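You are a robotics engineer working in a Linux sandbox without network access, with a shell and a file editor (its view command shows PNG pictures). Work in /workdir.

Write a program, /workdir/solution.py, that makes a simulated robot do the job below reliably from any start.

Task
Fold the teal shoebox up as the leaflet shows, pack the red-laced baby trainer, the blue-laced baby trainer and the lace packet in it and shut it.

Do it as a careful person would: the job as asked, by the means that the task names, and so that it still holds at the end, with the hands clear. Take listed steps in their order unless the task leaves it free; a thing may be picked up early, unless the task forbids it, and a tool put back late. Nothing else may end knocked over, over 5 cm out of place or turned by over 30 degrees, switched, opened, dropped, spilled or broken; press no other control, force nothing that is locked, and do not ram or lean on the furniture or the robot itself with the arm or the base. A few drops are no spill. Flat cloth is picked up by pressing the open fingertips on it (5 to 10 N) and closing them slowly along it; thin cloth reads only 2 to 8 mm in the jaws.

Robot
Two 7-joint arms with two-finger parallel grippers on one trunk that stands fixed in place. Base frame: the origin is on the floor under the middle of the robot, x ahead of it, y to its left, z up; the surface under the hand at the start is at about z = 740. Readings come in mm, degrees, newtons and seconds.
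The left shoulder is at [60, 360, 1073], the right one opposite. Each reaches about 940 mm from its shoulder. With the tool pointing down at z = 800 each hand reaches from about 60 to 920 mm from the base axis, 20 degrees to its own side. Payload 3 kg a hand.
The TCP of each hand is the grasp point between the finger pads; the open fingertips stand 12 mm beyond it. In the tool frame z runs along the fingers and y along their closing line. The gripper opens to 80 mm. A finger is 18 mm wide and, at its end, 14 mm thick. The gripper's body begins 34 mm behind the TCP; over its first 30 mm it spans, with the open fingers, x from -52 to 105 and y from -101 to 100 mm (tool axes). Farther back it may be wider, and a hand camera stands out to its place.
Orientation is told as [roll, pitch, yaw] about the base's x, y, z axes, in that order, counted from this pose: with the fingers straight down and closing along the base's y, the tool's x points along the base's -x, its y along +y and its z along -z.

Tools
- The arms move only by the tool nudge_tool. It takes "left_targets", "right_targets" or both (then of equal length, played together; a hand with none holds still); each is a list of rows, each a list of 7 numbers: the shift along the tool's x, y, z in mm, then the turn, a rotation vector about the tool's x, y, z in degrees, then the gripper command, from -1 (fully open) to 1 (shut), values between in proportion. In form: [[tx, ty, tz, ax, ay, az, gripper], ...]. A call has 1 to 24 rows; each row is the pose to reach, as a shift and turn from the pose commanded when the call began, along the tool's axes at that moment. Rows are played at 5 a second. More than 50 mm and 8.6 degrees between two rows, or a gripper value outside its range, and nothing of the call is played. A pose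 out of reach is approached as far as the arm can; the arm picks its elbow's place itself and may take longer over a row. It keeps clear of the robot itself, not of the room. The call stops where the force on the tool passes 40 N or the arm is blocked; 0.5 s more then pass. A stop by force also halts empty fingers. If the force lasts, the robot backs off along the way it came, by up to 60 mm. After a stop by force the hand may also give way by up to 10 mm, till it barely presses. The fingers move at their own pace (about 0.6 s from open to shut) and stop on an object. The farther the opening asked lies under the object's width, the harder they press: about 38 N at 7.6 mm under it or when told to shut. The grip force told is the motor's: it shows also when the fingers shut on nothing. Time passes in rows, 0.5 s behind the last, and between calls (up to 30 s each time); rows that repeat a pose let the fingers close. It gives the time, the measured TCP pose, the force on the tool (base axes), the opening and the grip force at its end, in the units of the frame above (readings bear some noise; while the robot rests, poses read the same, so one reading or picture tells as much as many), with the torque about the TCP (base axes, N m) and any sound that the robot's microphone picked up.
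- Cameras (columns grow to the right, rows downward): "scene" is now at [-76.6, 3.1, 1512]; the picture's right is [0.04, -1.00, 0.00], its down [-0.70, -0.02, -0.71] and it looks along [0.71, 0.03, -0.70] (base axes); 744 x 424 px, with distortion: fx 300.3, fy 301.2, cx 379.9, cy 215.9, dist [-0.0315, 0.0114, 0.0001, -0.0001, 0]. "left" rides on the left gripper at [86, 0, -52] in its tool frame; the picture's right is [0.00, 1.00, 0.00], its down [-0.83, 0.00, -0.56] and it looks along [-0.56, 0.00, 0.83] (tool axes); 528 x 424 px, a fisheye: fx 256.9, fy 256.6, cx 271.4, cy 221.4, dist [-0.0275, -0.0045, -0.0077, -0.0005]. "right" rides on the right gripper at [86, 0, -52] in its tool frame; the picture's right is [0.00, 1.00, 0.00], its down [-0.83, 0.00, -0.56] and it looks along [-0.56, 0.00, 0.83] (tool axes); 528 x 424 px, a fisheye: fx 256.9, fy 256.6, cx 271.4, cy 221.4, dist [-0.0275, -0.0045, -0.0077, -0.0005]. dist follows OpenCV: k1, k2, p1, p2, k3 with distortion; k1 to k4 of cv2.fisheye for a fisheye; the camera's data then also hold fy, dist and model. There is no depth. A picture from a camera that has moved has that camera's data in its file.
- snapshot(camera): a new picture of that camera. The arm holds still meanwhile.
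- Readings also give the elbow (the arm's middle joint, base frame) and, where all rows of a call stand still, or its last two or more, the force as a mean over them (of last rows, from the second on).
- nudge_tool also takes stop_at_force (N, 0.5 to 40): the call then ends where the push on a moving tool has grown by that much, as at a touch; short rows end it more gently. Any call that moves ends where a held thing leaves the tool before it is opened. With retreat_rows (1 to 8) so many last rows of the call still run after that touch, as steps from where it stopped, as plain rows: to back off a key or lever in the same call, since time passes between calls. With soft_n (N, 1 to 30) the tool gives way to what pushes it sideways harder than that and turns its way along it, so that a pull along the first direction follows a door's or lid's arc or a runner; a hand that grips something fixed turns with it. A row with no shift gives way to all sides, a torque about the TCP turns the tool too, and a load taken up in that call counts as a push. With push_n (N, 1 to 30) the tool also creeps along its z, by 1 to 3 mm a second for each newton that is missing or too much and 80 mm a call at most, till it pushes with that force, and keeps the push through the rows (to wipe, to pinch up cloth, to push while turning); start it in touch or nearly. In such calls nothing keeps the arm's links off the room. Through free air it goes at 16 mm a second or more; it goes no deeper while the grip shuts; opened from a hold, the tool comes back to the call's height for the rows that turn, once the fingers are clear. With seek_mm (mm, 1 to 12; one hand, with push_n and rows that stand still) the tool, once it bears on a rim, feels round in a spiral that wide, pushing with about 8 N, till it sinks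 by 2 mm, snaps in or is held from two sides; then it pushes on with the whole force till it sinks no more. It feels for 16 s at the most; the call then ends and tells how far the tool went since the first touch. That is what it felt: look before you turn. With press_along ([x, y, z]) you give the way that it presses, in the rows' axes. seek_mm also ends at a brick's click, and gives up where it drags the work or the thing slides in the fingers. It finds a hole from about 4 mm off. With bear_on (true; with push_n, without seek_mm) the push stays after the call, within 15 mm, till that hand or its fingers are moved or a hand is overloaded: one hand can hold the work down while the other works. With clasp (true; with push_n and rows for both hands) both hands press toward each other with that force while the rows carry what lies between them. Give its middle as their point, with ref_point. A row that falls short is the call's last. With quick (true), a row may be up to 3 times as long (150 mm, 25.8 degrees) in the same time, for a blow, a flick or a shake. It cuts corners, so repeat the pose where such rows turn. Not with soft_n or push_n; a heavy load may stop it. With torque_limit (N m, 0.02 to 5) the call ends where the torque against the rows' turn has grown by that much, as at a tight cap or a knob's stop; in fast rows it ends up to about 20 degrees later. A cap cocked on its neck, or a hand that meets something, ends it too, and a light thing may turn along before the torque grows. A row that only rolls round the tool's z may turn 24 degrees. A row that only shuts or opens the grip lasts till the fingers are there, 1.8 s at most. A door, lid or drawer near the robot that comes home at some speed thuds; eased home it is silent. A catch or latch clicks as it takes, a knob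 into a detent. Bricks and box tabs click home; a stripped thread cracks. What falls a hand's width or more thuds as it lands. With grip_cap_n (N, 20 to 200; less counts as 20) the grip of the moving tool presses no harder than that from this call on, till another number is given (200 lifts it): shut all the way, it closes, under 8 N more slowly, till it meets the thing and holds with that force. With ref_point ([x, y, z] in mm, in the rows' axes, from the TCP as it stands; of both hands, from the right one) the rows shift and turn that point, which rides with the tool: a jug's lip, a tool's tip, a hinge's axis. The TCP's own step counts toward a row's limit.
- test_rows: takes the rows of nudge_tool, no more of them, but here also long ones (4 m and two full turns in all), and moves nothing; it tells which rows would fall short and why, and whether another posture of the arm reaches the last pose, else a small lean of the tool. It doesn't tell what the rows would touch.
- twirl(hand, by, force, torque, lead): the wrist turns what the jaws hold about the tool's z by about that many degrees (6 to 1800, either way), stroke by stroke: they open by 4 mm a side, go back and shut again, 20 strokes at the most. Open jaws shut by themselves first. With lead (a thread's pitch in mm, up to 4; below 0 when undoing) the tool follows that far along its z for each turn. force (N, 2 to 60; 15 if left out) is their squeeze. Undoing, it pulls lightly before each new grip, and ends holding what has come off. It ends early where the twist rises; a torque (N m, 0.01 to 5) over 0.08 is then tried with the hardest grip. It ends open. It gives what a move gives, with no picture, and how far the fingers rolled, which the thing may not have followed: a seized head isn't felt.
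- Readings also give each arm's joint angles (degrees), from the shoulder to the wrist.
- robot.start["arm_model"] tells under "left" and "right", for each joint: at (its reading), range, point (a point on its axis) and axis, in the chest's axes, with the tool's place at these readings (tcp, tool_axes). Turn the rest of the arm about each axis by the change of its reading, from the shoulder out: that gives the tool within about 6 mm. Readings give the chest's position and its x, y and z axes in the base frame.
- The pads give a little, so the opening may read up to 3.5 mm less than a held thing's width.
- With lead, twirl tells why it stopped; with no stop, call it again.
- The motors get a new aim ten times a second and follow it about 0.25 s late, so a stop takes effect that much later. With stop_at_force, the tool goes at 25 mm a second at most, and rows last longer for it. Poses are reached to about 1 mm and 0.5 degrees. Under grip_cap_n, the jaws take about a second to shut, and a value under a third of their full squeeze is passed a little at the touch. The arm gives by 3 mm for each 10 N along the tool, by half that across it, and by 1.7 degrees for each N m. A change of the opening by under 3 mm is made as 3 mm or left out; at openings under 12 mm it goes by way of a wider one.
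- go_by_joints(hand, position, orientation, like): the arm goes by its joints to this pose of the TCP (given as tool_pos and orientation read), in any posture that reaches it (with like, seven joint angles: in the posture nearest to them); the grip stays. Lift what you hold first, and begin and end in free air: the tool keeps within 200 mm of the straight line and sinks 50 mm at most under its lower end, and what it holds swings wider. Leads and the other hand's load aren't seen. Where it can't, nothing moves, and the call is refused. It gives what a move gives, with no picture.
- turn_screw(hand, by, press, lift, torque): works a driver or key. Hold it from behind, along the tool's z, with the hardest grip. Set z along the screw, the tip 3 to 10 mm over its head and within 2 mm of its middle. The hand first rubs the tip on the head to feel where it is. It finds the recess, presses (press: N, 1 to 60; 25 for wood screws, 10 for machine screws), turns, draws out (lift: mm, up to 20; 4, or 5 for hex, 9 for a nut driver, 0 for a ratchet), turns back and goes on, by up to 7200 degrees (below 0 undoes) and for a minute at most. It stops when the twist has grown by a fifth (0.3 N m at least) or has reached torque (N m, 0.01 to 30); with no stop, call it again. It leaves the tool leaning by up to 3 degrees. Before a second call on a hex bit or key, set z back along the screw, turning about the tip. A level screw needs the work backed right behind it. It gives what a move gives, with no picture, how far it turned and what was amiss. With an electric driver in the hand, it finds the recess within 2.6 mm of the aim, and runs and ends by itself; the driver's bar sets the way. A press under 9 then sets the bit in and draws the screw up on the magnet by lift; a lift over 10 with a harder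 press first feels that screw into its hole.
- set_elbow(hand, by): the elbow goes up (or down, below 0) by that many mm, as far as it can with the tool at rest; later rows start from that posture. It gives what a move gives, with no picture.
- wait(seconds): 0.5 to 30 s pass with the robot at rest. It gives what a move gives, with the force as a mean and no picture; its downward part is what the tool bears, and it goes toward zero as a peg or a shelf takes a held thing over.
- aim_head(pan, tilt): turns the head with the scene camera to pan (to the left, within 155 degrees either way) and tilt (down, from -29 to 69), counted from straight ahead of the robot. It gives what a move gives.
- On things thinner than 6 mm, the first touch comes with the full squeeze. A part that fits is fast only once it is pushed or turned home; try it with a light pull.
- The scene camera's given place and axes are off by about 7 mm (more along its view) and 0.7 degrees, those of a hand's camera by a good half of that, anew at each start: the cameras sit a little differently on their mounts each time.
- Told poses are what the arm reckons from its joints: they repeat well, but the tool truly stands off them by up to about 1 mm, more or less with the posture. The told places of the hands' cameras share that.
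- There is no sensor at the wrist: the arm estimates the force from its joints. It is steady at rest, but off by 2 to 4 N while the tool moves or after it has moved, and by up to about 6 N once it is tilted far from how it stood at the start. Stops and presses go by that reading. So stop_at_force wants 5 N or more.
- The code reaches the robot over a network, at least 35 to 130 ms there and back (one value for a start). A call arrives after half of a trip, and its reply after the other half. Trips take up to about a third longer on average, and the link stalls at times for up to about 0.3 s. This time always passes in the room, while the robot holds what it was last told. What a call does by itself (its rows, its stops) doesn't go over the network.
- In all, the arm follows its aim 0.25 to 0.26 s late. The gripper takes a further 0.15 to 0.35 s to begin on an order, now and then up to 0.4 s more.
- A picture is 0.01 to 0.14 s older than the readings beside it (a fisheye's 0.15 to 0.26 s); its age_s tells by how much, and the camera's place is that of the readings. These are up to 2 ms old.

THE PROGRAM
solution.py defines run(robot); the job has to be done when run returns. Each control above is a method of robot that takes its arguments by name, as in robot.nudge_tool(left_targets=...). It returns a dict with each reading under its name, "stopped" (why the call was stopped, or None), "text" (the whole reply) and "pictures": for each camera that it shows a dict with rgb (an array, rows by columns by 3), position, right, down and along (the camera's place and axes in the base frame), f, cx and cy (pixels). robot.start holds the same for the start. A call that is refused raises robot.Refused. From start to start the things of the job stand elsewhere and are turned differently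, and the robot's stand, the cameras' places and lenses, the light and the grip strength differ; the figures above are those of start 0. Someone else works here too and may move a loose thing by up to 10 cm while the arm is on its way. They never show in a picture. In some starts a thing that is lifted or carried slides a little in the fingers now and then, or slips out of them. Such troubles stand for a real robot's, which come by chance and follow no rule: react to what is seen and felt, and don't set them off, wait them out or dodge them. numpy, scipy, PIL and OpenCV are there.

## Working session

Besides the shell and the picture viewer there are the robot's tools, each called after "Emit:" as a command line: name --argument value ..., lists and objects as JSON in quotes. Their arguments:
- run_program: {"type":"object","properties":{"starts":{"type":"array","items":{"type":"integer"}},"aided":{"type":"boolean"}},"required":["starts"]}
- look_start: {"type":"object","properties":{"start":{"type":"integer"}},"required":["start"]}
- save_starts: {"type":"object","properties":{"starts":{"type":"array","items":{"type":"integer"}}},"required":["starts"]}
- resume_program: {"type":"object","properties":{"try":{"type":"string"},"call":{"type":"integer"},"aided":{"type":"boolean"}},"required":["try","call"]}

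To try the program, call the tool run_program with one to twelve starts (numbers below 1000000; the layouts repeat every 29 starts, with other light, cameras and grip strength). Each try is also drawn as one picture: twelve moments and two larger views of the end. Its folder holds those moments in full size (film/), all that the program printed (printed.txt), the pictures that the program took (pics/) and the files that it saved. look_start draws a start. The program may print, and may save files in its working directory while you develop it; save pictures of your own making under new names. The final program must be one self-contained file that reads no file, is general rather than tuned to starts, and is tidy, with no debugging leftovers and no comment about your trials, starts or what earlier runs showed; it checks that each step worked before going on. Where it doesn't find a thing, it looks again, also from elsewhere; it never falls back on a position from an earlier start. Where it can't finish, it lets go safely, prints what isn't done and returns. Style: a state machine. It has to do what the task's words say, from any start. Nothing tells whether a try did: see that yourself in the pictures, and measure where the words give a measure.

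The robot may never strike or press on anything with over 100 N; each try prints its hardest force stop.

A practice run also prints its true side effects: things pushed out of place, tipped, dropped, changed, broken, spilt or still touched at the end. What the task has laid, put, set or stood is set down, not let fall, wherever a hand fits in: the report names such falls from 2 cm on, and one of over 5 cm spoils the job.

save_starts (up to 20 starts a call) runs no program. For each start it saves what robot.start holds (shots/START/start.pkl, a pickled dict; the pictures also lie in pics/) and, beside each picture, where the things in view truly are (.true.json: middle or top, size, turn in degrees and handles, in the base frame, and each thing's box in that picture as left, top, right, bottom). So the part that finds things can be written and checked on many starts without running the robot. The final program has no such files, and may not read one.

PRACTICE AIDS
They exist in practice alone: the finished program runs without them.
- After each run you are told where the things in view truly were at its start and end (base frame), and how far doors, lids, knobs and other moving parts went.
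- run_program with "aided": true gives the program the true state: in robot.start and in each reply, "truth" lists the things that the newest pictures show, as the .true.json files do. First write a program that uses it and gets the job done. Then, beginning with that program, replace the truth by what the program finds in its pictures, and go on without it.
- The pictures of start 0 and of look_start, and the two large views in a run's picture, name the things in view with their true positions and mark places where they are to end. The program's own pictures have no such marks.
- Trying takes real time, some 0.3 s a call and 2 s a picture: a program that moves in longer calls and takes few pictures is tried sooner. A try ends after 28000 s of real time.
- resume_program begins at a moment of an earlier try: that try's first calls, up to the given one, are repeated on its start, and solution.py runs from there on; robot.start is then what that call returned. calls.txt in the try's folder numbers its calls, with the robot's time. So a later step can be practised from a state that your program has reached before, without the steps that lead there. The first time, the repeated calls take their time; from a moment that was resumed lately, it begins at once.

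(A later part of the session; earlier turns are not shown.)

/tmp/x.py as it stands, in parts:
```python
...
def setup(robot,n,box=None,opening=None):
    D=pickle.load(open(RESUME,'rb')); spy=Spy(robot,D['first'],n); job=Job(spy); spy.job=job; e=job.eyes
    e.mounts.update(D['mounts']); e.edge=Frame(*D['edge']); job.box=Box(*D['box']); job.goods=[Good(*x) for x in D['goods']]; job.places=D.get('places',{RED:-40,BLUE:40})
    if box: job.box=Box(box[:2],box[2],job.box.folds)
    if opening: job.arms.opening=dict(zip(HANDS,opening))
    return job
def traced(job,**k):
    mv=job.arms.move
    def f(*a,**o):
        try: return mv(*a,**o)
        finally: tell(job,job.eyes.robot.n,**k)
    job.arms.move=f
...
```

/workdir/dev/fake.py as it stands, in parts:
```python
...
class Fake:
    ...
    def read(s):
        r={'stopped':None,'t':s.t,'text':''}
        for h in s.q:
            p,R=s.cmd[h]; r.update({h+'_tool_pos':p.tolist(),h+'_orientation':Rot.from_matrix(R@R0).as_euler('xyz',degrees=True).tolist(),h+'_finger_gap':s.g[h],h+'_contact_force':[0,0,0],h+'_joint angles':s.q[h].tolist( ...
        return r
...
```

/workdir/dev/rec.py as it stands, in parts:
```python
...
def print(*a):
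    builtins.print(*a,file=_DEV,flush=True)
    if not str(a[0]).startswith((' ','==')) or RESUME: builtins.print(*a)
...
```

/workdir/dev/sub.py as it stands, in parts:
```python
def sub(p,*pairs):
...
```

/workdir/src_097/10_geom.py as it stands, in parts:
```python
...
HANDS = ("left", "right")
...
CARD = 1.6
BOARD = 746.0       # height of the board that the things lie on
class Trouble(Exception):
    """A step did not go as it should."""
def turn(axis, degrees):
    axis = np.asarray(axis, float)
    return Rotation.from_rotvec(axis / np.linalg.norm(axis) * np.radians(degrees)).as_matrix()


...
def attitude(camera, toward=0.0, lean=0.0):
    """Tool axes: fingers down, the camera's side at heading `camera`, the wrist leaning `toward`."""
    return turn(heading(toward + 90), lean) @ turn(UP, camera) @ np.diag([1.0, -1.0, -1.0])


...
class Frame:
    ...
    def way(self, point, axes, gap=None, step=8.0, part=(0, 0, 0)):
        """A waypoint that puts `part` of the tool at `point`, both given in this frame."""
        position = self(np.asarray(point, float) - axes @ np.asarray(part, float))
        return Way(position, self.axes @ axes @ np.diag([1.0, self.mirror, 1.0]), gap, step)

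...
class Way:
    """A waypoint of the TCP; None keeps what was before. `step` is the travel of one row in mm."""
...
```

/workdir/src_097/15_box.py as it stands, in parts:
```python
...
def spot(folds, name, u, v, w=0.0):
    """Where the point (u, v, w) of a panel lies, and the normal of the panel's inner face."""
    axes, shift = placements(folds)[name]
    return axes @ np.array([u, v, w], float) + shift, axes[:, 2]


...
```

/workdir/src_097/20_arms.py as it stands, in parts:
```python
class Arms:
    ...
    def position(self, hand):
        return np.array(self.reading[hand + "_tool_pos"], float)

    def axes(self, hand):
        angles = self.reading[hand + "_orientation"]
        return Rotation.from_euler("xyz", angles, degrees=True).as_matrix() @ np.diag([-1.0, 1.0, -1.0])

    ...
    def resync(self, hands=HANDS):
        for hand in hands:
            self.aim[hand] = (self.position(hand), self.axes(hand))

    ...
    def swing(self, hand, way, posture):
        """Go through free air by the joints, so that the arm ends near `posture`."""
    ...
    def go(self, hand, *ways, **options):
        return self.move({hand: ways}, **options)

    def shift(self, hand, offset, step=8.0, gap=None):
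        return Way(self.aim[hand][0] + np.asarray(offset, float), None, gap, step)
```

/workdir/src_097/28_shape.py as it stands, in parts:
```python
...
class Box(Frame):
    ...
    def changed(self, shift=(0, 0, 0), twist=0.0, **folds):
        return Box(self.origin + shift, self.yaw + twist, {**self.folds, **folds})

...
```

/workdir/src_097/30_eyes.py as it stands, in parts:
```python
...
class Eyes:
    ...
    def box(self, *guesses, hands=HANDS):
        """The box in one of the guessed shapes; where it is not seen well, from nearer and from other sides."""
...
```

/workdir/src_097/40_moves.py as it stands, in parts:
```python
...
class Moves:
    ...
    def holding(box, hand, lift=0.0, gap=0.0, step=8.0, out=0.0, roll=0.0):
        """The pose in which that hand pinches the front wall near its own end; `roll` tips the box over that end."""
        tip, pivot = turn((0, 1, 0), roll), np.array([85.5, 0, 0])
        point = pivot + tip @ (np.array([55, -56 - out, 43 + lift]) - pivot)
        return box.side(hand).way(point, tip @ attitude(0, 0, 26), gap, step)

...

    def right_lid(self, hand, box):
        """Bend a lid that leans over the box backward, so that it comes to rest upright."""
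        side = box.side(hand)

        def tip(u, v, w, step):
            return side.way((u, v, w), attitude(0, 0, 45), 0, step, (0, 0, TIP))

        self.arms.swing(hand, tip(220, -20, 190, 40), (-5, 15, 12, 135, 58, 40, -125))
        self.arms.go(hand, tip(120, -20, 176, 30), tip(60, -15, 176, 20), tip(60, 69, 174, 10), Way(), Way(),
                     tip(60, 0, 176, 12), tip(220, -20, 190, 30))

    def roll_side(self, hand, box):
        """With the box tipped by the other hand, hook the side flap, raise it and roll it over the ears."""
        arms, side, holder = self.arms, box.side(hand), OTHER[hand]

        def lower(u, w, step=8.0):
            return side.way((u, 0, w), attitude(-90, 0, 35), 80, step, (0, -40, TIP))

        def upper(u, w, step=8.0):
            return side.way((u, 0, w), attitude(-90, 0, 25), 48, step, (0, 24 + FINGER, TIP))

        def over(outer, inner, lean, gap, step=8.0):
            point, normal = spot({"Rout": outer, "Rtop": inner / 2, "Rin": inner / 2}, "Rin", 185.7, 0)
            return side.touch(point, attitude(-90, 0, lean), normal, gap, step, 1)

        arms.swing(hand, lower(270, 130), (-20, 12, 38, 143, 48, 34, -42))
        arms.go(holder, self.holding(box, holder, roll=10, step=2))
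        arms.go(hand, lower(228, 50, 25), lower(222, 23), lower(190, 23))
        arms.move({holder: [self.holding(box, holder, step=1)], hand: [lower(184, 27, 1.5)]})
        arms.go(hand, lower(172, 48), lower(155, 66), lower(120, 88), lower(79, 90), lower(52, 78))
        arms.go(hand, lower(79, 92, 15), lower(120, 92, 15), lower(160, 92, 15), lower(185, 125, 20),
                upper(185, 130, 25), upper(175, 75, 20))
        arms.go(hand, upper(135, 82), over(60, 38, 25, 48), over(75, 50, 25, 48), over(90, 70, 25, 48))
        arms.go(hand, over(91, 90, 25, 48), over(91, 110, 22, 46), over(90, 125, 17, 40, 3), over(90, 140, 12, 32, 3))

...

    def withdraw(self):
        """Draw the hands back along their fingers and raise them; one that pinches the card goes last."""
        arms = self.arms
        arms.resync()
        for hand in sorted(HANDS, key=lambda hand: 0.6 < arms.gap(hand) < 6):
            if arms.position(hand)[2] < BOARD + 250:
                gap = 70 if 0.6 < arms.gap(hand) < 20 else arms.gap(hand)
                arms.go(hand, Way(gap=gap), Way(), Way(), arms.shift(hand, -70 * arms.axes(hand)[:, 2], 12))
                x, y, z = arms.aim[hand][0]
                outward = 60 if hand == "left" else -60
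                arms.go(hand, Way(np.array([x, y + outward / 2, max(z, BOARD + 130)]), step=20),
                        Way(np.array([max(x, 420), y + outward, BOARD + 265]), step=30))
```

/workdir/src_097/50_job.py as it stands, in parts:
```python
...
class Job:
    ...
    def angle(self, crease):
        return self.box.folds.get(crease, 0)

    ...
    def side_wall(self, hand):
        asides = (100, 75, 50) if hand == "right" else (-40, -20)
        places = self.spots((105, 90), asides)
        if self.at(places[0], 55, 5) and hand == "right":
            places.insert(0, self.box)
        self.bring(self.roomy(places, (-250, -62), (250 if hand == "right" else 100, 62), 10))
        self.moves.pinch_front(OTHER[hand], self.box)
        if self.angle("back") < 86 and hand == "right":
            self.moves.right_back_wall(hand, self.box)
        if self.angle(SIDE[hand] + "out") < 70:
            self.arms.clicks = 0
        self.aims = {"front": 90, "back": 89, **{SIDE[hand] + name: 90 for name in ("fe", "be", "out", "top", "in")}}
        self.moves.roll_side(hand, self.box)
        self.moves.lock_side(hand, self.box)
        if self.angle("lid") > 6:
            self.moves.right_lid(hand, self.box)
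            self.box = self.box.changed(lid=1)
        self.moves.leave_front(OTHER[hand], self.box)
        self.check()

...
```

```bash
cd /workdir && cat dev/sub.py && python3 - <<'E'
exec(open('dev/sub.py').read())
s=open('src/40_moves.py').read()
a=s.index('    def right_lid('); b=s.index('    def roll_side(')
s=s[:a]+'''    def right_lid(self, hand, box, back):
        """Pinch the wing of a lid that leans forward and bend its crease backward, with the back wall at that angle."""
        arms, side, lid = self.arms, box.side(hand), box.folds["lid"]

        def at(back, lid, gap, step, away=0):
            point = spot({"back": back, "lid": lid}, "lid", 106 + away, 186 + away / 2, CARD / 2)[0]
            return side.way(point, turn((1, 0, 0), back + lid - 90) @ attitude(0, 0, 45), gap, step)

        arms.swing(hand, at(box.folds["back"], lid, 80, 30, 100), (-5, 15, 12, 135, 58, 40, -125))
        arms.go(hand, at(box.folds["back"], lid, 80, 15), Way(gap=0), Way(), Way(), Way(), grip_cap_n=200)
        if not 0.6 < arms.gap(hand) < 6:
            raise Trouble("the wing is not between the fingers")
        arms.go(hand, at(back, -lid, 0, 4, 2), *[Way()] * 8, at(90, 0, 0, 4, 2), Way(gap=60), Way(), at(90, 0, 60, 15, 100))

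'''+s[b:]
s=s.replace('''np.array([55, -56 - out, 43 + lift]) - pivot)
        return box.side(hand).way(point, tip @ attitude(0, 0, 26), gap, step)''','''np.array([55, -56 - out, 45 + lift]) - pivot)
        return box.side(hand).way(point, tip @ attitude(0, 0, 29), gap, step)''')
a=s.index('    def withdraw(')
s=s[:a]+'''    def draw_back(self, hand):
        """Draw a low hand back along its fingers and raise it."""
        arms = self.arms
        if arms.position(hand)[2] < BOARD + 250:
            gap = 70 if 0.6 < arms.gap(hand) < 20 else arms.gap(hand)
            arms.go(hand, Way(gap=gap), Way(), Way(), arms.shift(hand, -70 * arms.axes(hand)[:, 2], 12))
            x, y, z = arms.aim[hand][0]
            outward = 60 if hand == "left" else -60
            arms.go(hand, Way(np.array([x, y + outward / 2, max(z, BOARD + 130)]), step=20),
                    Way(np.array([max(x, 420), y + outward, BOARD + 265]), step=30))

    def withdraw(self):
        """Take both hands away. One that pinches the card goes last, unless it is in the other's way."""
        self.arms.resync()
        first, second = sorted(HANDS, key=lambda hand: 0.6 < self.arms.gap(hand) < 6)
        try:
            self.draw_back(first)
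        except Trouble:
            self.draw_back(second)
            second = first
        self.draw_back(second)
'''
open('src/40_moves.py','w').write(s)
sub('src/50_job.py',('''        if self.angle("back") < 86 and hand == "right":
''','''        if self.angle("lid") > 6:
            self.moves.right_lid(hand, self.box, 100 if hand == "right" else 90)
            self.box = self.box.changed(lid=1)
        elif self.angle("back") < 86 and hand == "right":
'''),('''        if self.angle("lid") > 6:
            self.moves.right_lid(hand, self.box)
            self.box = self.box.changed(lid=1)
        self.moves.leave_front''','''        self.moves.leave_front'''),('else (-40, -20)','else (-55, -35)'))
E
sed -n '/^class Frame/,/^class Way/p' src/10_geom.py | head -60; grep -n "def changed" -A6 src/28_shape.py; grep -n "FREE\|def fitted" src/28_shape.py
```

```text
def sub(p,*pairs):
    p='/workdir/'+p; s=open(p).read()
    for a,b in pairs:
        if isinstance(a,tuple):
            i=s.index(a[0]); j=s.index(a[1],i) if a[1] else len(s); s=s[:i]+b+s[j:]
        else:
            assert s.count(a)==1,(p,a,s.count(a)); s=s.replace(a,b)
    open(p,'w').write(s)
class Frame:
    """A level frame on the board. With mirror = -1 its first axis is reversed."""

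    def __init__(self, origin, yaw, mirror=1):
        self.origin = np.array(origin, float)
        self.yaw = wrap(float(yaw))
        self.mirror = mirror
        self.axes = turn(UP, yaw) @ np.diag([mirror, 1.0, 1.0])

    def __call__(self, point):
        return self.origin + np.asarray(point, float) @ self.axes.T

    def local(self, point):
        return (np.asarray(point, float) - self.origin) @ self.axes

    def side(self, hand):
        """The frame whose first axis points to that hand's side."""
        return Frame(self.origin, self.yaw, 1 if hand == "right" else -1)

    def way(self, point, axes, gap=None, step=8.0, part=(0, 0, 0)):
        """A waypoint that puts `part` of the tool at `point`, both given in this frame."""
        position = self(np.asarray(point, float) - axes @ np.asarray(part, float))
        return Way(position, self.axes @ axes @ np.diag([1.0, self.mirror, 1.0]), gap, step)

    def touch(self, point, axes, direction, gap=0.0, step=8.0, finger=0):
        """A waypoint that puts the fingertip leading in `direction` at `point`."""
        return self.way(point, axes, gap, step, foremost(axes, direction, gap, finger))


class Way:
26:    def changed(self, shift=(0, 0, 0), twist=0.0, **folds):
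27-        return Box(self.origin + shift, self.yaw + twist, {**self.folds, **folds})
28-
29-    def middle(self):
30-        return self.origin if self.folds.get("back", 0) > 45 else self(HUB)
31-
32-    def values(self, creases):
105:    def fitted(self, views, reaches=(16, 8, 4, 3)):
```

```bash
cd /workdir && python3 - <<'E'
exec(open('dev/sub.py').read())
sub('src/40_moves.py',(('    def right_lid(','    def roll_side('),'''    def right_lid(self, hand, box, back):
        """Pinch the wing of a lid that leans forward and bend its crease backward, with the back wall at that angle."""
        arms, side, now = self.arms, box.side(hand), (box.folds["back"], box.folds["lid"])

        def at(angles, u, v, gap, step):
            point = spot(dict(zip(("back", "lid"), angles)), "lid", u, v, CARD / 2)[0]
            return side.way(point, turn((1, 0, 0), sum(angles) - 90) @ attitude(0, 0, 45), gap, step)

        arms.swing(hand, at(now, 206, 236, 80, 30), (-5, 15, 12, 135, 58, 40, -125))
        arms.go(hand, at(now, 106, 186, 80, 15), Way(gap=0), Way(), Way(), Way(), grip_cap_n=200)
        if not 0.6 < arms.gap(hand) < 6:
            raise Trouble("the wing is not between the fingers")
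        arms.go(hand, at((back, -now[1]), 106, 188, 0, 4), *[Way()] * 8)
        arms.go(hand, at((90, 0), 106, 187, 0, 4), Way(gap=60), Way(), at((90, 0), 206, 236, 60, 15))

'''))
E
cat > /tmp/e.py <<'E'
def run(robot):
    job=setup(robot,210); A=job.arms
    traced(job,cams=('scene',),names=('back','lid','tuck','Rwing','Rout','Rtop','Rin'))
    try: job.side_wall('right')
    except (Trouble) as t: print('T',t)
E
cat dev/trace.py /tmp/e.py > /tmp/x.py; ./mk.sh 098_start1049/state_210.pkl 99 1 /tmp/x.py
```

```text
(no output)
```

Emit:
resume_program --try "098_start1049" --call 210 --aided true

```text
start 1049: the program ran to its end; ended at 465 s after 81 calls; force stops 0; side effects: none; picture: runs/103_start1049/film.png
truly, at the start (base frame, mm): teal shoebox middle [535.0, 25.0, 747.0], turned -90.0 degrees; red-laced baby trainer middle [647.0, 290.0, 766.0], turned 143.0 degrees; teal shoebox inside top [539.0, 25.0, 748.0], turned -90.0 degrees; blue-laced baby trainer middle [664.0, -201.0, 766.0], turned 73.0 degrees; lace packet middle [514.0, -222.0, 755.0], turned -84.0 degrees; teal shoebox right inner wall middle [535.0, -150.0, 747.0], turned to -0.0 degrees (shut 90.0, open 0.0); teal shoebox right wall top middle [535.0, -120.0, 747.0], turned to -0.0 degrees (shut 90.0, open 0.0); teal shoebox right outer wall middle [535.0, -89.0, 747.0], turned to 0.0 degrees (shut 90.0, open 0.0); teal shoebox right front ear middle [452.0, -83.0, 747.0], turned to -0.0 degrees (shut 90.0, open 0.0); teal shoebox right back ear middle [618.0, -83.0, 747.0], turned to 0.0 degrees (shut 90.0, open 0.0); teal shoebox left inner wall middle [535.0, 201.0, 747.0], turned to -0.0 degrees (shut 90.0, open 0.0); teal shoebox left back ear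 middle [618.0, 133.0, 747.0], turned to 0.0 degrees (shut 90.0, open 0.0); teal shoebox left wall top middle [535.0, 171.0, 747.0], turned to -0.0 degrees (shut 90.0, open 0.0); teal shoebox left lid wing middle [705.0, 124.0, 747.0], turned to 0.0 degrees (shut 90.0, open 0.0); teal shoebox left outer wall middle [535.0, 140.0, 747.0], turned to 0.0 degrees (shut 90.0, open 0.0); teal shoebox right lid wing middle [705.0, -74.0, 747.0], turned to 0.0 degrees (shut 90.0, open 0.0)
truly, at the end (base frame, mm): teal shoebox middle [493.0, 100.0, 747.0], turned -90.0 degrees; red-laced baby trainer middle [648.0, 290.0, 766.0], turned 143.0 degrees; teal shoebox inside top [497.0, 100.0, 748.0], turned -90.0 degrees; blue-laced baby trainer middle [664.0, -201.0, 766.0], turned 73.0 degrees; lace packet middle [515.0, -222.0, 755.0], turned -84.0 degrees; teal shoebox right lid wing middle [555.0, 2.0, 861.0], turned to -0.1 degrees (shut 90.0, open 0.0); teal shoebox left lid wing middle [555.0, 199.0, 861.0], turned to -0.2 degrees (shut 90.0, open 0.0); teal shoebox tuck flap middle [552.0, 100.0, 938.0], turned to 14.5 degrees (shut 90.0, open 0.0); teal shoebox right wall top middle [493.0, 17.0, 804.0], turned to 87.1 degrees (shut 90.0, open 0.0); teal shoebox lid middle [555.0, 100.0, 859.0], turned to 0.3 degrees (shut 90.0, open 0.0); teal shoebox right outer wall middle [493.0, 14.0, 776.0], turned to 89.5 degrees (shut 90.0, open 0.0); teal shoebox right inner wall middle [493.0, 20.0, 776.0], turned to 92.1 degrees (shut 90.0, open 0.0); teal shoebox left back ear middle [527.0, 188.0, 775.0], turned to 81.2 degrees (shut 90.0, open 0.0); teal shoebox right back ear middle [526.0, 17.0, 775.0], turned to 89.5 degrees (shut 90.0, open 0.0); teal shoebox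 left front ear middle [462.0, 183.0, 774.0], turned to 91.2 degrees (shut 90.0, open 0.0); teal shoebox left wall top middle [494.0, 246.0, 748.0], turned to -0.1 degrees (shut 90.0, open 0.0)
truly, parts that move: teal shoebox right inner wall turns from 90 (shut) to 0 (open) degrees: -0 at the start, -0 to 119 on the way, 92.1 at the end; teal shoebox right wall top turns from 90 (shut) to 0 (open) degrees: -0 at the start, -0.1 to 88 on the way, 87.1 at the end; teal shoebox right outer wall turns from 90 (shut) to 0 (open) degrees: 0 at the start, 0 to 90.6 on the way, 89.5 at the end; teal shoebox right front ear turns from 90 (shut) to 0 (open) degrees: -0 at the start, -0 to 93.8 on the way, 89.5 at the end; teal shoebox right back ear turns from 90 (shut) to 0 (open) degrees: 0 at the start, 0 to 93.8 on the way, 89.5 at the end; teal shoebox left inner wall turns from 90 (shut) to 0 (open) degrees: -0 at the start, -0 to 0.1 on the way, 0.1 at the end; teal shoebox left back ear turns from 90 (shut) to 0 (open) degrees: 0 at the start, 0 to 81.4 on the way, 81.2 at the end; teal shoebox left wall top turns from 90 (shut) to 0 (open) degrees: -0 at the start, -0.1 to -0 on the way, -0.1 at the end
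-1,27]F[-2,7,5]g8.4 clicks 0
>> 233 ([-0.0, 1.0], 0, 0) back=82.0 Rin=117.1 Rout=90.1 Rtop=61.1 |l[-55,-55,48]F[1,-1,9]g2.0 |r[82,-1,27]F[-2,6,7]g8.4 clicks 0
>> 234 ([-0.0, 1.0], 0, 0) back=82.2 Rin=115.3 Rout=90.0 Rtop=63.0 |l[-55,-55,48]F[1,-1,9]g2.0 |r[82,-1,27]F[-4,6,9]g8.4 clicks 0
>> 235 ([-0.0, 1.0], 0, 0) back=82.5 Rin=110.2 Rout=90.0 Rtop=68.2 |l[-55,-55,48]F[1,-1,9]g2.0 |r[82,-1,27]F[-5,4,13]g8.4 clicks 0
>> 236 ([-1.0, 1.0], 0, 0) back=82.7 Rin=105.2 Rout=89.8 Rtop=73.3 |l[-55,-55,48]F[1,-1,9]g2.0 |r[82,-1,26]F[-5,4,12]g8.4 clicks 0
>> 237 ([-1.0, 1.0], 0, 0) back=82.9 Rin=104.4 Rout=89.7 Rtop=74.2 |l[-55,-55,47]F[2,-1,8]g2.0 |r[82,-1,26]F[-5,4,14]g8.4 clicks 0
>> 238 ([-1.0, 1.0], 0, 0) back=82.9 Rin=101.9 Rout=89.5 Rtop=72.7 |l[-55,-55,48]F[1,-2,9]g2.0 |r[83,-1,26]F[-2,6,4]g16.4 clicks 0
>> 239 ([-1.0, 1.0], 0, 0) back=82.9 Rin=111.5 Rout=89.9 Rtop=68.6 |l[-55,-55,48]F[1,-2,9]g2.0 |r[83,-1,29]F[-1,5,-1]g7.2 clicks 0
>> 240 ([-1.0, 1.0], 0, 0) back=83.0 Rin=110.6 Rout=89.9 Rtop=69.5 |l[-55,-55,47]F[1,-2,9]g2.0 |r[83,-1,26]F[-2,2,5]g7.2 clicks 0
>> 241 ([-1.0, 1.0], 0, 0) back=83.1 Rin=108.1 Rout=89.8 Rtop=71.9 |l[-55,-55,47]F[1,-2,9]g2.0 |r[83,-1,26]F[-3,3,7]g7.2 clicks 0
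>> 242 ([-1.0, 1.0], 0, 0) back=83.1 Rin=105.1 Rout=89.7 Rtop=74.9 |l[-55,-55,47]F[1,-2,8]g2.0 |r[83,-1,26]F[-3,3,9]g7.2 clicks 0
>> 243 ([-1.0, 1.0], 0, 0) back=83.3 Rin=100.2 Rout=89.7 Rtop=79.7 |l[-55,-55,47]F[1,-2,8]g2.0 |r[82,0,26]F[-4,2,10]g7.2 clicks 0
>> 244 ([-1.0, 1.0], 0, 0) back=83.6 Rin=94.5 Rout=89.7 Rtop=85.2 |l[-55,-55,47]F[1,-2,9]g2.0 |r[82,0,25]F[-4,2,12]g7.2 clicks 0
   TEXT 245 heard: click, click
>> 245 ([-1.0, 1.0], 0, 0) back=83.9 Rin=91.6 Rout=89.7 Rtop=88.0 |l[-55,-55,47]F[1,-1,8]g2.0 |r[82,0,25]F[-5,1,14]g7.2 clicks 2
>> 246 ([-1.0, 1.0], 0, 0) back=87.0 Rin=92.1 Rout=89.5 Rtop=87.1 |l[-55,-55,47]F[1,-2,9]g2.0 |r[83,-1,25]F[-1,3,1]g16.0 clicks 2
>> 247 ([-1.0, 1.0], 0, 0) back=87.0 Rin=92.1 |l[-56,-55,48]F[-1,-1,10]g2.0 |r[240,-40,201]F[2,2,0]g24.0 clicks 2
>> 248 ([-1.0, 0.0], 0, 0) Rin=92.1 Rout=89.5 Rtop=87.1 |l[-200,-89,190]F[1,0,0]g55.6 |r[240,-40,200]F[0,3,0]g24.0 clicks 2
>> 250 ([-1.0, 0.0], 0, 0) Rin=92.1 Rout=89.5 Rtop=87.1 tuck=14.5 |l[-141,-1,265]F[1,0,-1]g79.6 |r[240,-40,200]F[0,3,-1]g24.0 clicks 2
>> 252 ([-1.0, 0.0], 0, 0) Rin=92.1 Rout=89.5 Rtop=87.1 tuck=14.5 |l[-141,-1,265]F[-1,0,0]g79.6 |r[140,1,265]F[-2,3,0]g80.0 clicks 2
  box 254 [493. 100.] -90.1 ('err', [-0.3, 0.0], -0.1) m0.025 back=88 lid=-0/0 tuck=15/14 Lfe=98/91 Lbe=89/81
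```

```bash
cd /workdir && grep '>>' runs/103_start1049/dev.txt | head -20 | cut -c1-170; grep -n "^2[0-9][0-9] " runs/089_start61/log.txt | sed -n 1,45p | cut -d: -f2-; grep '^==' runs/089_start61/dev.txt | cut -c1-60
```

```text
>> 212 ([1.0, 1.0], 0, 0) lid=20.0 tuck=14.5 |l[-55,-115,245]F[2,0,2]g60.0 |r[139,3,264]F[-1,2,0]g79.6 clicks 0
>> 213 ([1.0, 1.0], 0, 0) back=68.4 lid=20.0 tuck=14.5 |l[-55,-72,85]F[0,1,1]g60.0 |r[139,3,264]F[-1,2,0]g79.6 clicks 0
>> 214 ([1.0, 1.0], 0, 0) back=68.4 lid=20.0 tuck=14.5 |l[-55,-71,65]F[1,0,0]g60.0 |r[139,3,264]F[-2,3,-1]g79.6 clicks 0
>> 215 ([-1.0, 1.0], 0, 0) back=71.0 lid=20.4 tuck=14.5 |l[-55,-55,48]F[2,0,9]g2.0 |r[139,3,264]F[-1,3,-1]g79.6 clicks 0
>> 217 ([-1.0, 1.0], 0, 0) back=71.0 lid=20.4 |l[-56,-55,48]F[2,-1,8]g2.0 |r[206,79,177]F[0,3,1]g79.6 clicks 0
>> 218 ([-1.0, 1.0], 0, 0) back=69.5 lid=19.6 tuck=14.5 |l[-56,-55,48]F[0,0,9]g2.0 |r[106,78,127]F[0,3,1]g1.6 clicks 0
>> 219 ([-0.0, -2.0], -1, 1) back=91.9 lid=-10.8 tuck=14.5 |l[-55,-56,48]F[0,0,8]g2.0 |r[108,60,131]F[4,0,4]g1.6 clicks 0
>> 220 ([-1.0, 0.0], 0, 0) back=84.5 |l[-55,-56,48]F[0,2,10]g2.0 |r[206,56,181]F[-1,3,2]g59.6 clicks 0
>> 222 ([-1.0, 0.0], 0, 0) back=84.5 |l[-55,-56,48]F[-1,1,11]g2.0 |r[244,0,163]F[1,3,2]g79.6 clicks 0
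>> 223 ([-2.0, 1.0], 0, 10) back=84.4 |l[-64,-55,52]F[-1,2,7]g2.0 |r[244,0,163]F[1,3,2]g79.6 clicks 0
>> 224 ([-2.0, 1.0], 0, 10) back=84.4 |l[-64,-55,52]F[0,2,7]g2.0 |r[164,0,56]F[-1,2,1]g79.6 clicks 0
>> 225 ([-1.0, 1.0], 0, 0) Rin=6.3 Rout=13.5 Rtop=6.9 |l[-56,-55,48]F[2,-1,9]g2.0 |r[159,0,60]F[-1,1,1]g80.0 clicks 0
>> 226 ([-2.0, 1.0], 0, 0) Rin=12.2 Rout=90.6 Rtop=48.0 |l[-56,-55,48]F[0,1,12]g2.0 |r[27,-1,111]F[0,0,3]g80.0 clicks 0
>> 227 ([-2.0, 1.0], 0, 0) back=80.8 Rout=44.8 Rtop=21.2 |l[-56,-55,48]F[2,1,7]g2.0 |r[213,0,71]F[-1,3,2]g47.6 clicks 0
>> 228 ([-2.0, 1.0], 0, 0) back=79.0 Rin=12.2 Rout=90.5 Rtop=53.6 |l[-56,-55,48]F[2,1,8]g2.0 |r[79,-1,75]F[0,-1,2]g47.6 clicks 0
>> 229 ([-2.0, 1.0], 0, 0) back=79.9 Rin=82.4 Rout=88.6 Rtop=60.4 |l[-56,-55,48]F[1,0,9]g2.0 |r[74,-1,40]F[0,3,3]g32.0 clicks 0
>> 230 ([-2.0, 1.0], 0, 0) back=80.5 Rin=111.4 Rout=89.5 Rtop=56.6 |l[-56,-55,48]F[2,0,8]g2.0 |r[80,-1,29]F[-2,7,1]g18.4 clicks 0
>> 231 ([-0.0, 1.0], 0, 0) back=81.4 Rin=119.0 Rout=90.2 Rtop=59.5 |l[-55,-55,48]F[1,-2,10]g2.0 |r[83,-1,28]F[-1,7,0]g8.4 clicks 0
>> 232 ([-0.0, 1.0], 0, 0) back=81.8 Rin=118.6 Rout=90.2 Rtop=59.3 |l[-55,-55,48]F[1,-2,9]g2.0 |r[82,-1,27]F[-2,7,5]g8.4 clicks 0
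>> 233 ([-0.0, 1.0], 0, 0) back=82.0 Rin=117.1 Rout=90.1 Rtop=61.1 |l[-55,-55,48]F[1,-1,9]g2.0 |r[82,-1,27]F[-2,6,7]g8.4 clicks 0
200 nudge t356 r[27,-1,110]F[0,-3,0]g80.0
201 nudge t360 r[213,0,70]F[0,-1,-1]g48.1
202 nudge t365 r[79,0,75]F[2,-1,0]g48.1
203 nudge t367 r[73,0,39]F[0,2,0]g32.3
204 nudge t370 r[79,-1,28]F[0,3,1]g18.4
205 nudge t372 r[84,0,29]F[1,2,0]g11.6 STOP
206 nudge t374 r[83,1,29]F[2,-1,-1]g7.2
207 nudge t375 r[83,0,26]F[0,0,2]g7.4
208 nudge t376 r[83,0,26]F[-1,-1,4]g7.4
209 nudge t377 r[83,1,26]F[0,0,3]g16.3
210 nudge t380 r[240,-40,200]F[1,0,1]g24.3
211 nudge t383 l[-200,-89,190]F[-2,0,0]g56.0
212 go_by t386 l[-140,0,265]F[-1,-1,0]g56.0 r[240,-40,200]F[2,0,0]g24.3
213 nudge t387 l[-140,0,265]F[0,0,-1]g80.0
214 go_by t389 l[-140,0,265]F[-2,0,0]g80.0 r[140,0,265]F[1,0,-1]g24.3
215 nudge t390 r[140,-1,265]F[-1,1,0]g79.4
218 wait t392 l[-141,3,265]F[-2,0,0]g80.0 r[139,3,265]F[0,1,0]g79.4
219 nudge t394 l[-249,3,265]F[-1,0,-1]g80.0
220 go_by t395 l[-249,3,265]F[-1,0,-1]g80.0 r[55,-117,243]F[2,0,-2]g79.4
221 nudge t397 r[55,-116,243]F[1,-1,-1]g59.5
222 nudge t399 r[55,-72,83]F[2,0,-2]g59.5
223 nudge t400 r[55,-70,63]F[2,1,-1]g59.5
224 nudge t403 r[55,-56,42]F[2,0,0]g1.9
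225 nudge t407 r[197,-45,42]F[1,0,-1]g1.9
226 nudge t411 r[342,-77,190]F[1,1,1]g56.2
227 go_by t413 l[-249,3,265]F[-1,0,0]g80.0 r[283,12,265]F[0,0,1]g56.2
228 nudge t414 r[282,11,265]F[1,1,1]g80.0
229 go_by t416 l[1,12,265]F[-1,0,0]g80.0 r[282,11,265]F[1,0,-1]g80.0
230 nudge t418 l[3,11,265]F[0,-1,0]g80.0
233 go_by t420 l[-140,6,265]F[-1,-1,0]g80.0 r[56,-116,243]F[3,-2,-2]g80.0
234 nudge t422 r[55,-116,243]F[2,0,-2]g60.0
235 nudge t424 r[55,-71,82]F[3,-1,-1]g60.0
236 nudge t425 r[55,-70,62]F[0,0,0]g60.0
237 nudge t428 r[55,-55,43]F[0,-1,-1]g1.9
238 go_by t430 l[-245,0,163]F[-2,-1,0]g80.0 r[55,-55,43]F[1,-1,-1]g1.9
239 nudge t431 l[-245,0,163]F[-2,-1,-1]g80.0
240 nudge t433 r[63,-56,48]F[2,-2,-2]g1.9
241 nudge t436 l[-164,0,56]F[-1,1,0]g80.0
242 nudge t438 l[-158,0,60]F[-1,1,-2]g80.0 r[55,-56,43]F[1,-1,0]g1.9
243 nudge t444 l[-27,-2,112]F[-1,2,1]g80.0
244 nudge t448 l[-213,0,71]F[-1,0,0]g48.1
245 nudge t452 l[-79,-1,76]F[-2,2,1]g47.9
246 nudge t455 l[-74,-1,42]F[-1,2,3]g32.5
247 nudge t457 l[-80,-1,30]F[-2,0,2]g17.7
248 nudge t459 l[-83,-1,31]F[-2,1,4]g8.7
== 0 find the blank call 1 t1  
== 1 raise the front wall call 34 t41  ('edge', np.float64(4
== 2 raise the back wall call 99 t148 strokes 8 [([647, 1], 
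== 3 fold the left ears in call 125 t199  
== 4 fold the right ears in call 162 t273  
== 5 roll and lock the right wall call 185 t320  
== 6 roll and lock the left wall call 218 t392  
== 7 pack the red-laced trainer call 272 t489  
== 8 pack the blue-laced trainer call 305 t537  
== 9 make room between the trainers call 338 t583  
== 10 pack the lace packet call 351 t610  
== 11 fold the wings in call 383 t654  
== 12 shut the lid call 413 t720  
```

```bash
cd /workdir && cat runs/0[78]*/log.txt | grep -o -E "nudge t[0-9]+ [lr]\[-?5[3-7],-5[4-8],[0-9]+\]F\[[-0-9,]+\]g[12]\.[0-9]$" | sed -E 's/.*,([0-9]+)\]F\[[-0-9]+,[-0-9]+,([-0-9]+)\].*/\1/' | sort -n | uniq -c; python3 - <<'E'
exec(open('dev/sub.py').read())
sub('src/40_moves.py',('45 + lift','43 + lift'))
E
./mk.sh 098_start1049/state_210.pkl 99 1 /tmp/x.py
```

```text
      8 42
     75 43
     35 44
      1 46
```

Emit:
resume_program --try "098_start1049" --call 210 --aided true

```text
start 1049: the program ran to its end; ended at 498 s after 138 calls; force stops 1, the hardest at 40 N; side effects: none; picture: runs/104_start1049/film.png
truly, at the start (base frame, mm): teal shoebox middle [535.0, 25.0, 747.0], turned -90.0 degrees; red-laced baby trainer middle [647.0, 290.0, 766.0], turned 143.0 degrees; teal shoebox inside top [539.0, 25.0, 748.0], turned -90.0 degrees; blue-laced baby trainer middle [664.0, -201.0, 766.0], turned 73.0 degrees; lace packet middle [514.0, -222.0, 755.0], turned -84.0 degrees; teal shoebox right inner wall middle [535.0, -150.0, 747.0], turned to -0.0 degrees (shut 90.0, open 0.0); teal shoebox right wall top middle [535.0, -120.0, 747.0], turned to -0.0 degrees (shut 90.0, open 0.0); teal shoebox right outer wall middle [535.0, -89.0, 747.0], turned to 0.0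 degrees (shut 90.0, open 0.0); teal shoebox right front ear middle [452.0, -83.0, 747.0], turned to -0.0 degrees (shut 90.0, open 0.0); teal shoebox right back ear middle [618.0, -83.0, 747.0], turned to 0.0 degrees (shut 90.0, open 0.0); teal shoebox left inner wall middle [535.0, 201.0, 747.0], turned to -0.0 degrees (shut 90.0, open 0.0); teal shoebox left back ear middle [618.0, 133.0, 747.0], turned to 0.0 degrees (shut 90.0, open 0.0); teal shoebox left wall top middle [535.0, 171.0, 747.0], turned to -0.0 degrees (shut 90.0, open 0.0); teal shoebox left lid wing middle [705.0, 124.0, 747.0], turned to 0.0 degrees (shut 90.0, open 0.0); teal shoebox left outer wall middle [535.0, 140.0, 747.0], turned to 0.0 degrees (shut 90.0, open 0.0); teal shoebox right lid wing middle [705.0, -74.0, 747.0], turned to 0.0 degrees (shut 90.0, open 0.0)
truly, at the end (base frame, mm): teal shoebox middle [492.0, 99.0, 747.0], turned -90.0 degrees; red-laced baby trainer middle [648.0, 290.0, 766.0], turned 143.0 degrees; teal shoebox inside top [496.0, 99.0, 748.0], turned -90.0 degrees; blue-laced baby trainer middle [665.0, -201.0, 766.0], turned 73.0 degrees; lace packet middle [515.0, -222.0, 755.0], turned -84.0 degrees; teal shoebox right lid wing middle [553.0, 0.0, 861.0], turned to 0.4 degrees (shut 90.0, open 0.0); teal shoebox left lid wing middle [554.0, 198.0, 861.0], turned to -0.2 degrees (shut 90.0, open 0.0); teal shoebox tuck flap middle [551.0, 99.0, 938.0], turned to 14.5 degrees (shut 90.0, open 0.0); teal shoebox right wall top middle [492.0, 16.0, 804.0], turned to 87.9 degrees (shut 90.0, open 0.0); teal shoebox lid middle [553.0, 99.0, 859.0], turned to 0.2 degrees (shut 90.0, open 0.0); teal shoebox right outer wall middle [492.0, 13.0, 776.0], turned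 to 89.5 degrees (shut 90.0, open 0.0); teal shoebox right inner wall middle [492.0, 18.0, 776.0], turned to 91.3 degrees (shut 90.0, open 0.0); teal shoebox left back ear middle [525.0, 186.0, 775.0], turned to 81.2 degrees (shut 90.0, open 0.0); teal shoebox right back ear middle [524.0, 16.0, 775.0], turned to 89.5 degrees (shut 90.0, open 0.0); teal shoebox left front ear middle [461.0, 182.0, 774.0], turned to 91.1 degrees (shut 90.0, open 0.0); teal shoebox left wall top middle [492.0, 245.0, 748.0], turned to -0.0 degrees (shut 90.0, open 0.0)
truly, parts that move: teal shoebox right inner wall turns from 90 (shut) to 0 (open) degrees: -0 at the start, -0 to 122.4 on the way, 91.3 at the end; teal shoebox right wall top turns from 90 (shut) to 0 (open) degrees: -0 at the start, -0.1 to 89 on the way, 87.9 at the end; teal shoebox right outer wall turns from 90 (shut) to 0 (open) degrees: 0 at the start, 0 to 90.6 on the way, 89.5 at the end; teal shoebox right front ear turns from 90 (shut) to 0 (open) degrees: -0 at the start, -0 to 93.2 on the way, 89.5 at the end; teal shoebox right back ear turns from 90 (shut) to 0 (open) degrees: 0 at the start, 0 to 94.2 on the way, 89.5 at the end; teal shoebox left inner wall turns from 90 (shut) to 0 (open) degrees: -0 at the start, -0 to 0.1 on the way, 0.1 at the end; teal shoebox left back ear turns from 90 (shut) to 0 (open) degrees: 0 at the start, 0 to 81.4 on the way, 81.2 at the end; teal shoebox left wall top turns from 90 (shut) to 0 (open) degrees: -0 at the start, -0.1 to -0 on the way, -0 at the end
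F[0,3,0]g2.0 |r[82,1,26]F[-4,-2,19]g8.0 clicks 0
>> 262 ([-0.0, 1.0], 0, 0) back=83.2 Rin=104.5 Rout=89.8 Rtop=73.9 |l[-54,-56,43]F[1,4,0]g2.0 |r[82,1,26]F[-6,-3,23]g8.0 clicks 0
>> 263 ([-0.0, 1.0], 0, 0) back=83.2 Rin=104.5 Rout=89.9 Rtop=73.9 |l[-54,-56,43]F[0,4,0]g2.0 |r[82,1,26]F[-7,-4,25]g8.4 clicks 0
>> 264 ([-0.0, 1.0], 0, 0) back=83.2 Rin=104.7 Rout=89.7 Rtop=74.3 |l[-53,-56,43]F[0,2,1]g2.0 |r[83,0,26]F[0,2,2]g16.0 clicks 0
>> 265 ([-0.0, 0.0], 0, 0) back=83.2 Rin=111.4 Rout=89.9 Rtop=68.8 |l[-54,-56,43]F[-1,3,1]g2.0 |r[83,0,28]F[0,2,-3]g6.4 clicks 0
>> 266 ([-0.0, 0.0], 0, 0) back=83.2 Rin=111.1 Rout=90.1 Rtop=69.1 |l[-54,-56,43]F[0,2,0]g2.0 |r[83,0,27]F[-1,1,2]g6.4 clicks 0
>> 267 ([-0.0, 1.0], 0, 0) back=83.2 Rin=110.9 Rout=90.1 Rtop=69.2 |l[-54,-56,43]F[0,2,0]g2.0 |r[83,1,26]F[-2,1,3]g6.4 clicks 0
>> 268 ([-0.0, 1.0], 0, 0) back=83.2 Rin=108.1 Rout=90.2 Rtop=71.9 |l[-54,-56,43]F[0,2,0]g2.0 |r[83,1,26]F[-3,0,7]g6.4 clicks 0
>> 269 ([-0.0, 1.0], 0, 0) back=83.3 Rin=107.1 Rout=90.2 Rtop=72.7 |l[-54,-56,43]F[0,2,0]g2.0 |r[83,1,26]F[-1,0,9]g6.8 clicks 0
>> 270 ([-0.0, 1.0], 0, 0) back=83.4 Rin=104.5 Rout=90.2 Rtop=75.2 |l[-54,-56,43]F[0,2,0]g2.0 |r[82,1,26]F[-2,-1,11]g6.8 clicks 0
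>> 271 ([-0.0, 1.0], 0, 0) back=83.5 Rin=100.7 Rout=90.2 Rtop=78.9 |l[-54,-56,43]F[0,2,0]g2.0 |r[82,1,25]F[-3,-1,13]g7.2 clicks 0
>> 272 ([-0.0, 1.0], 0, 0) back=83.7 Rin=95.6 Rout=90.2 Rtop=83.8 |l[-54,-56,43]F[0,2,0]g2.0 |r[82,1,25]F[-4,-2,15]g7.2 clicks 0
   TEXT 273 heard: click, click
>> 273 ([-0.0, 1.0], 0, 0) back=84.0 Rin=92.0 Rout=90.1 Rtop=87.6 |l[-54,-56,43]F[1,2,0]g2.0 |r[82,1,25]F[-4,-1,18]g7.2 clicks 2
>> 274 ([-1.0, 1.0], 0, 0) back=86.9 Rin=92.0 Rout=90.3 Rtop=88.5 |l[-54,-56,43]F[1,3,0]g2.0 |r[82,1,25]F[-5,-3,21]g7.2 clicks 2
>> 275 ([-0.0, 0.0], 0, 0) back=87.1 Rin=91.3 Rout=89.5 Rtop=88.9 |l[-53,-56,43]F[0,1,0]g2.0 |r[83,0,25]F[1,3,-1]g15.6 clicks 2
>> 276 ([-0.0, 0.0], 0, 0) back=87.1 Rin=91.3 |l[-53,-56,43]F[1,2,0]g2.0 |r[240,-40,200]F[0,4,-1]g23.6 clicks 2
>> 277 ([-0.0, -1.0], 0, 0) Rin=91.3 Rout=89.5 Rtop=87.9 |l[-200,-90,190]F[-1,1,0]g55.6 |r[240,-39,200]F[0,4,-1]g23.6 clicks 2
>> 279 ([-0.0, -1.0], 0, 0) Rin=91.3 Rout=89.5 Rtop=87.9 tuck=14.5 |l[-140,-1,265]F[1,2,1]g79.6 |r[240,-39,200]F[0,2,0]g23.6 clicks 2
>> 281 ([-0.0, -1.0], 0, 0) Rin=91.3 Rout=89.5 Rtop=87.9 tuck=14.5 |l[-140,0,265]F[1,2,0]g79.6 |r[140,2,265]F[0,2,0]g80.0 clicks 2
  box 283 [491.  99.] -90.2 ('err', [-1.1, -0.0], -0.2) m0.024 back=88 lid=-0/0 tuck=15/14 Lfe=99/91 Lbe=88/81
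```

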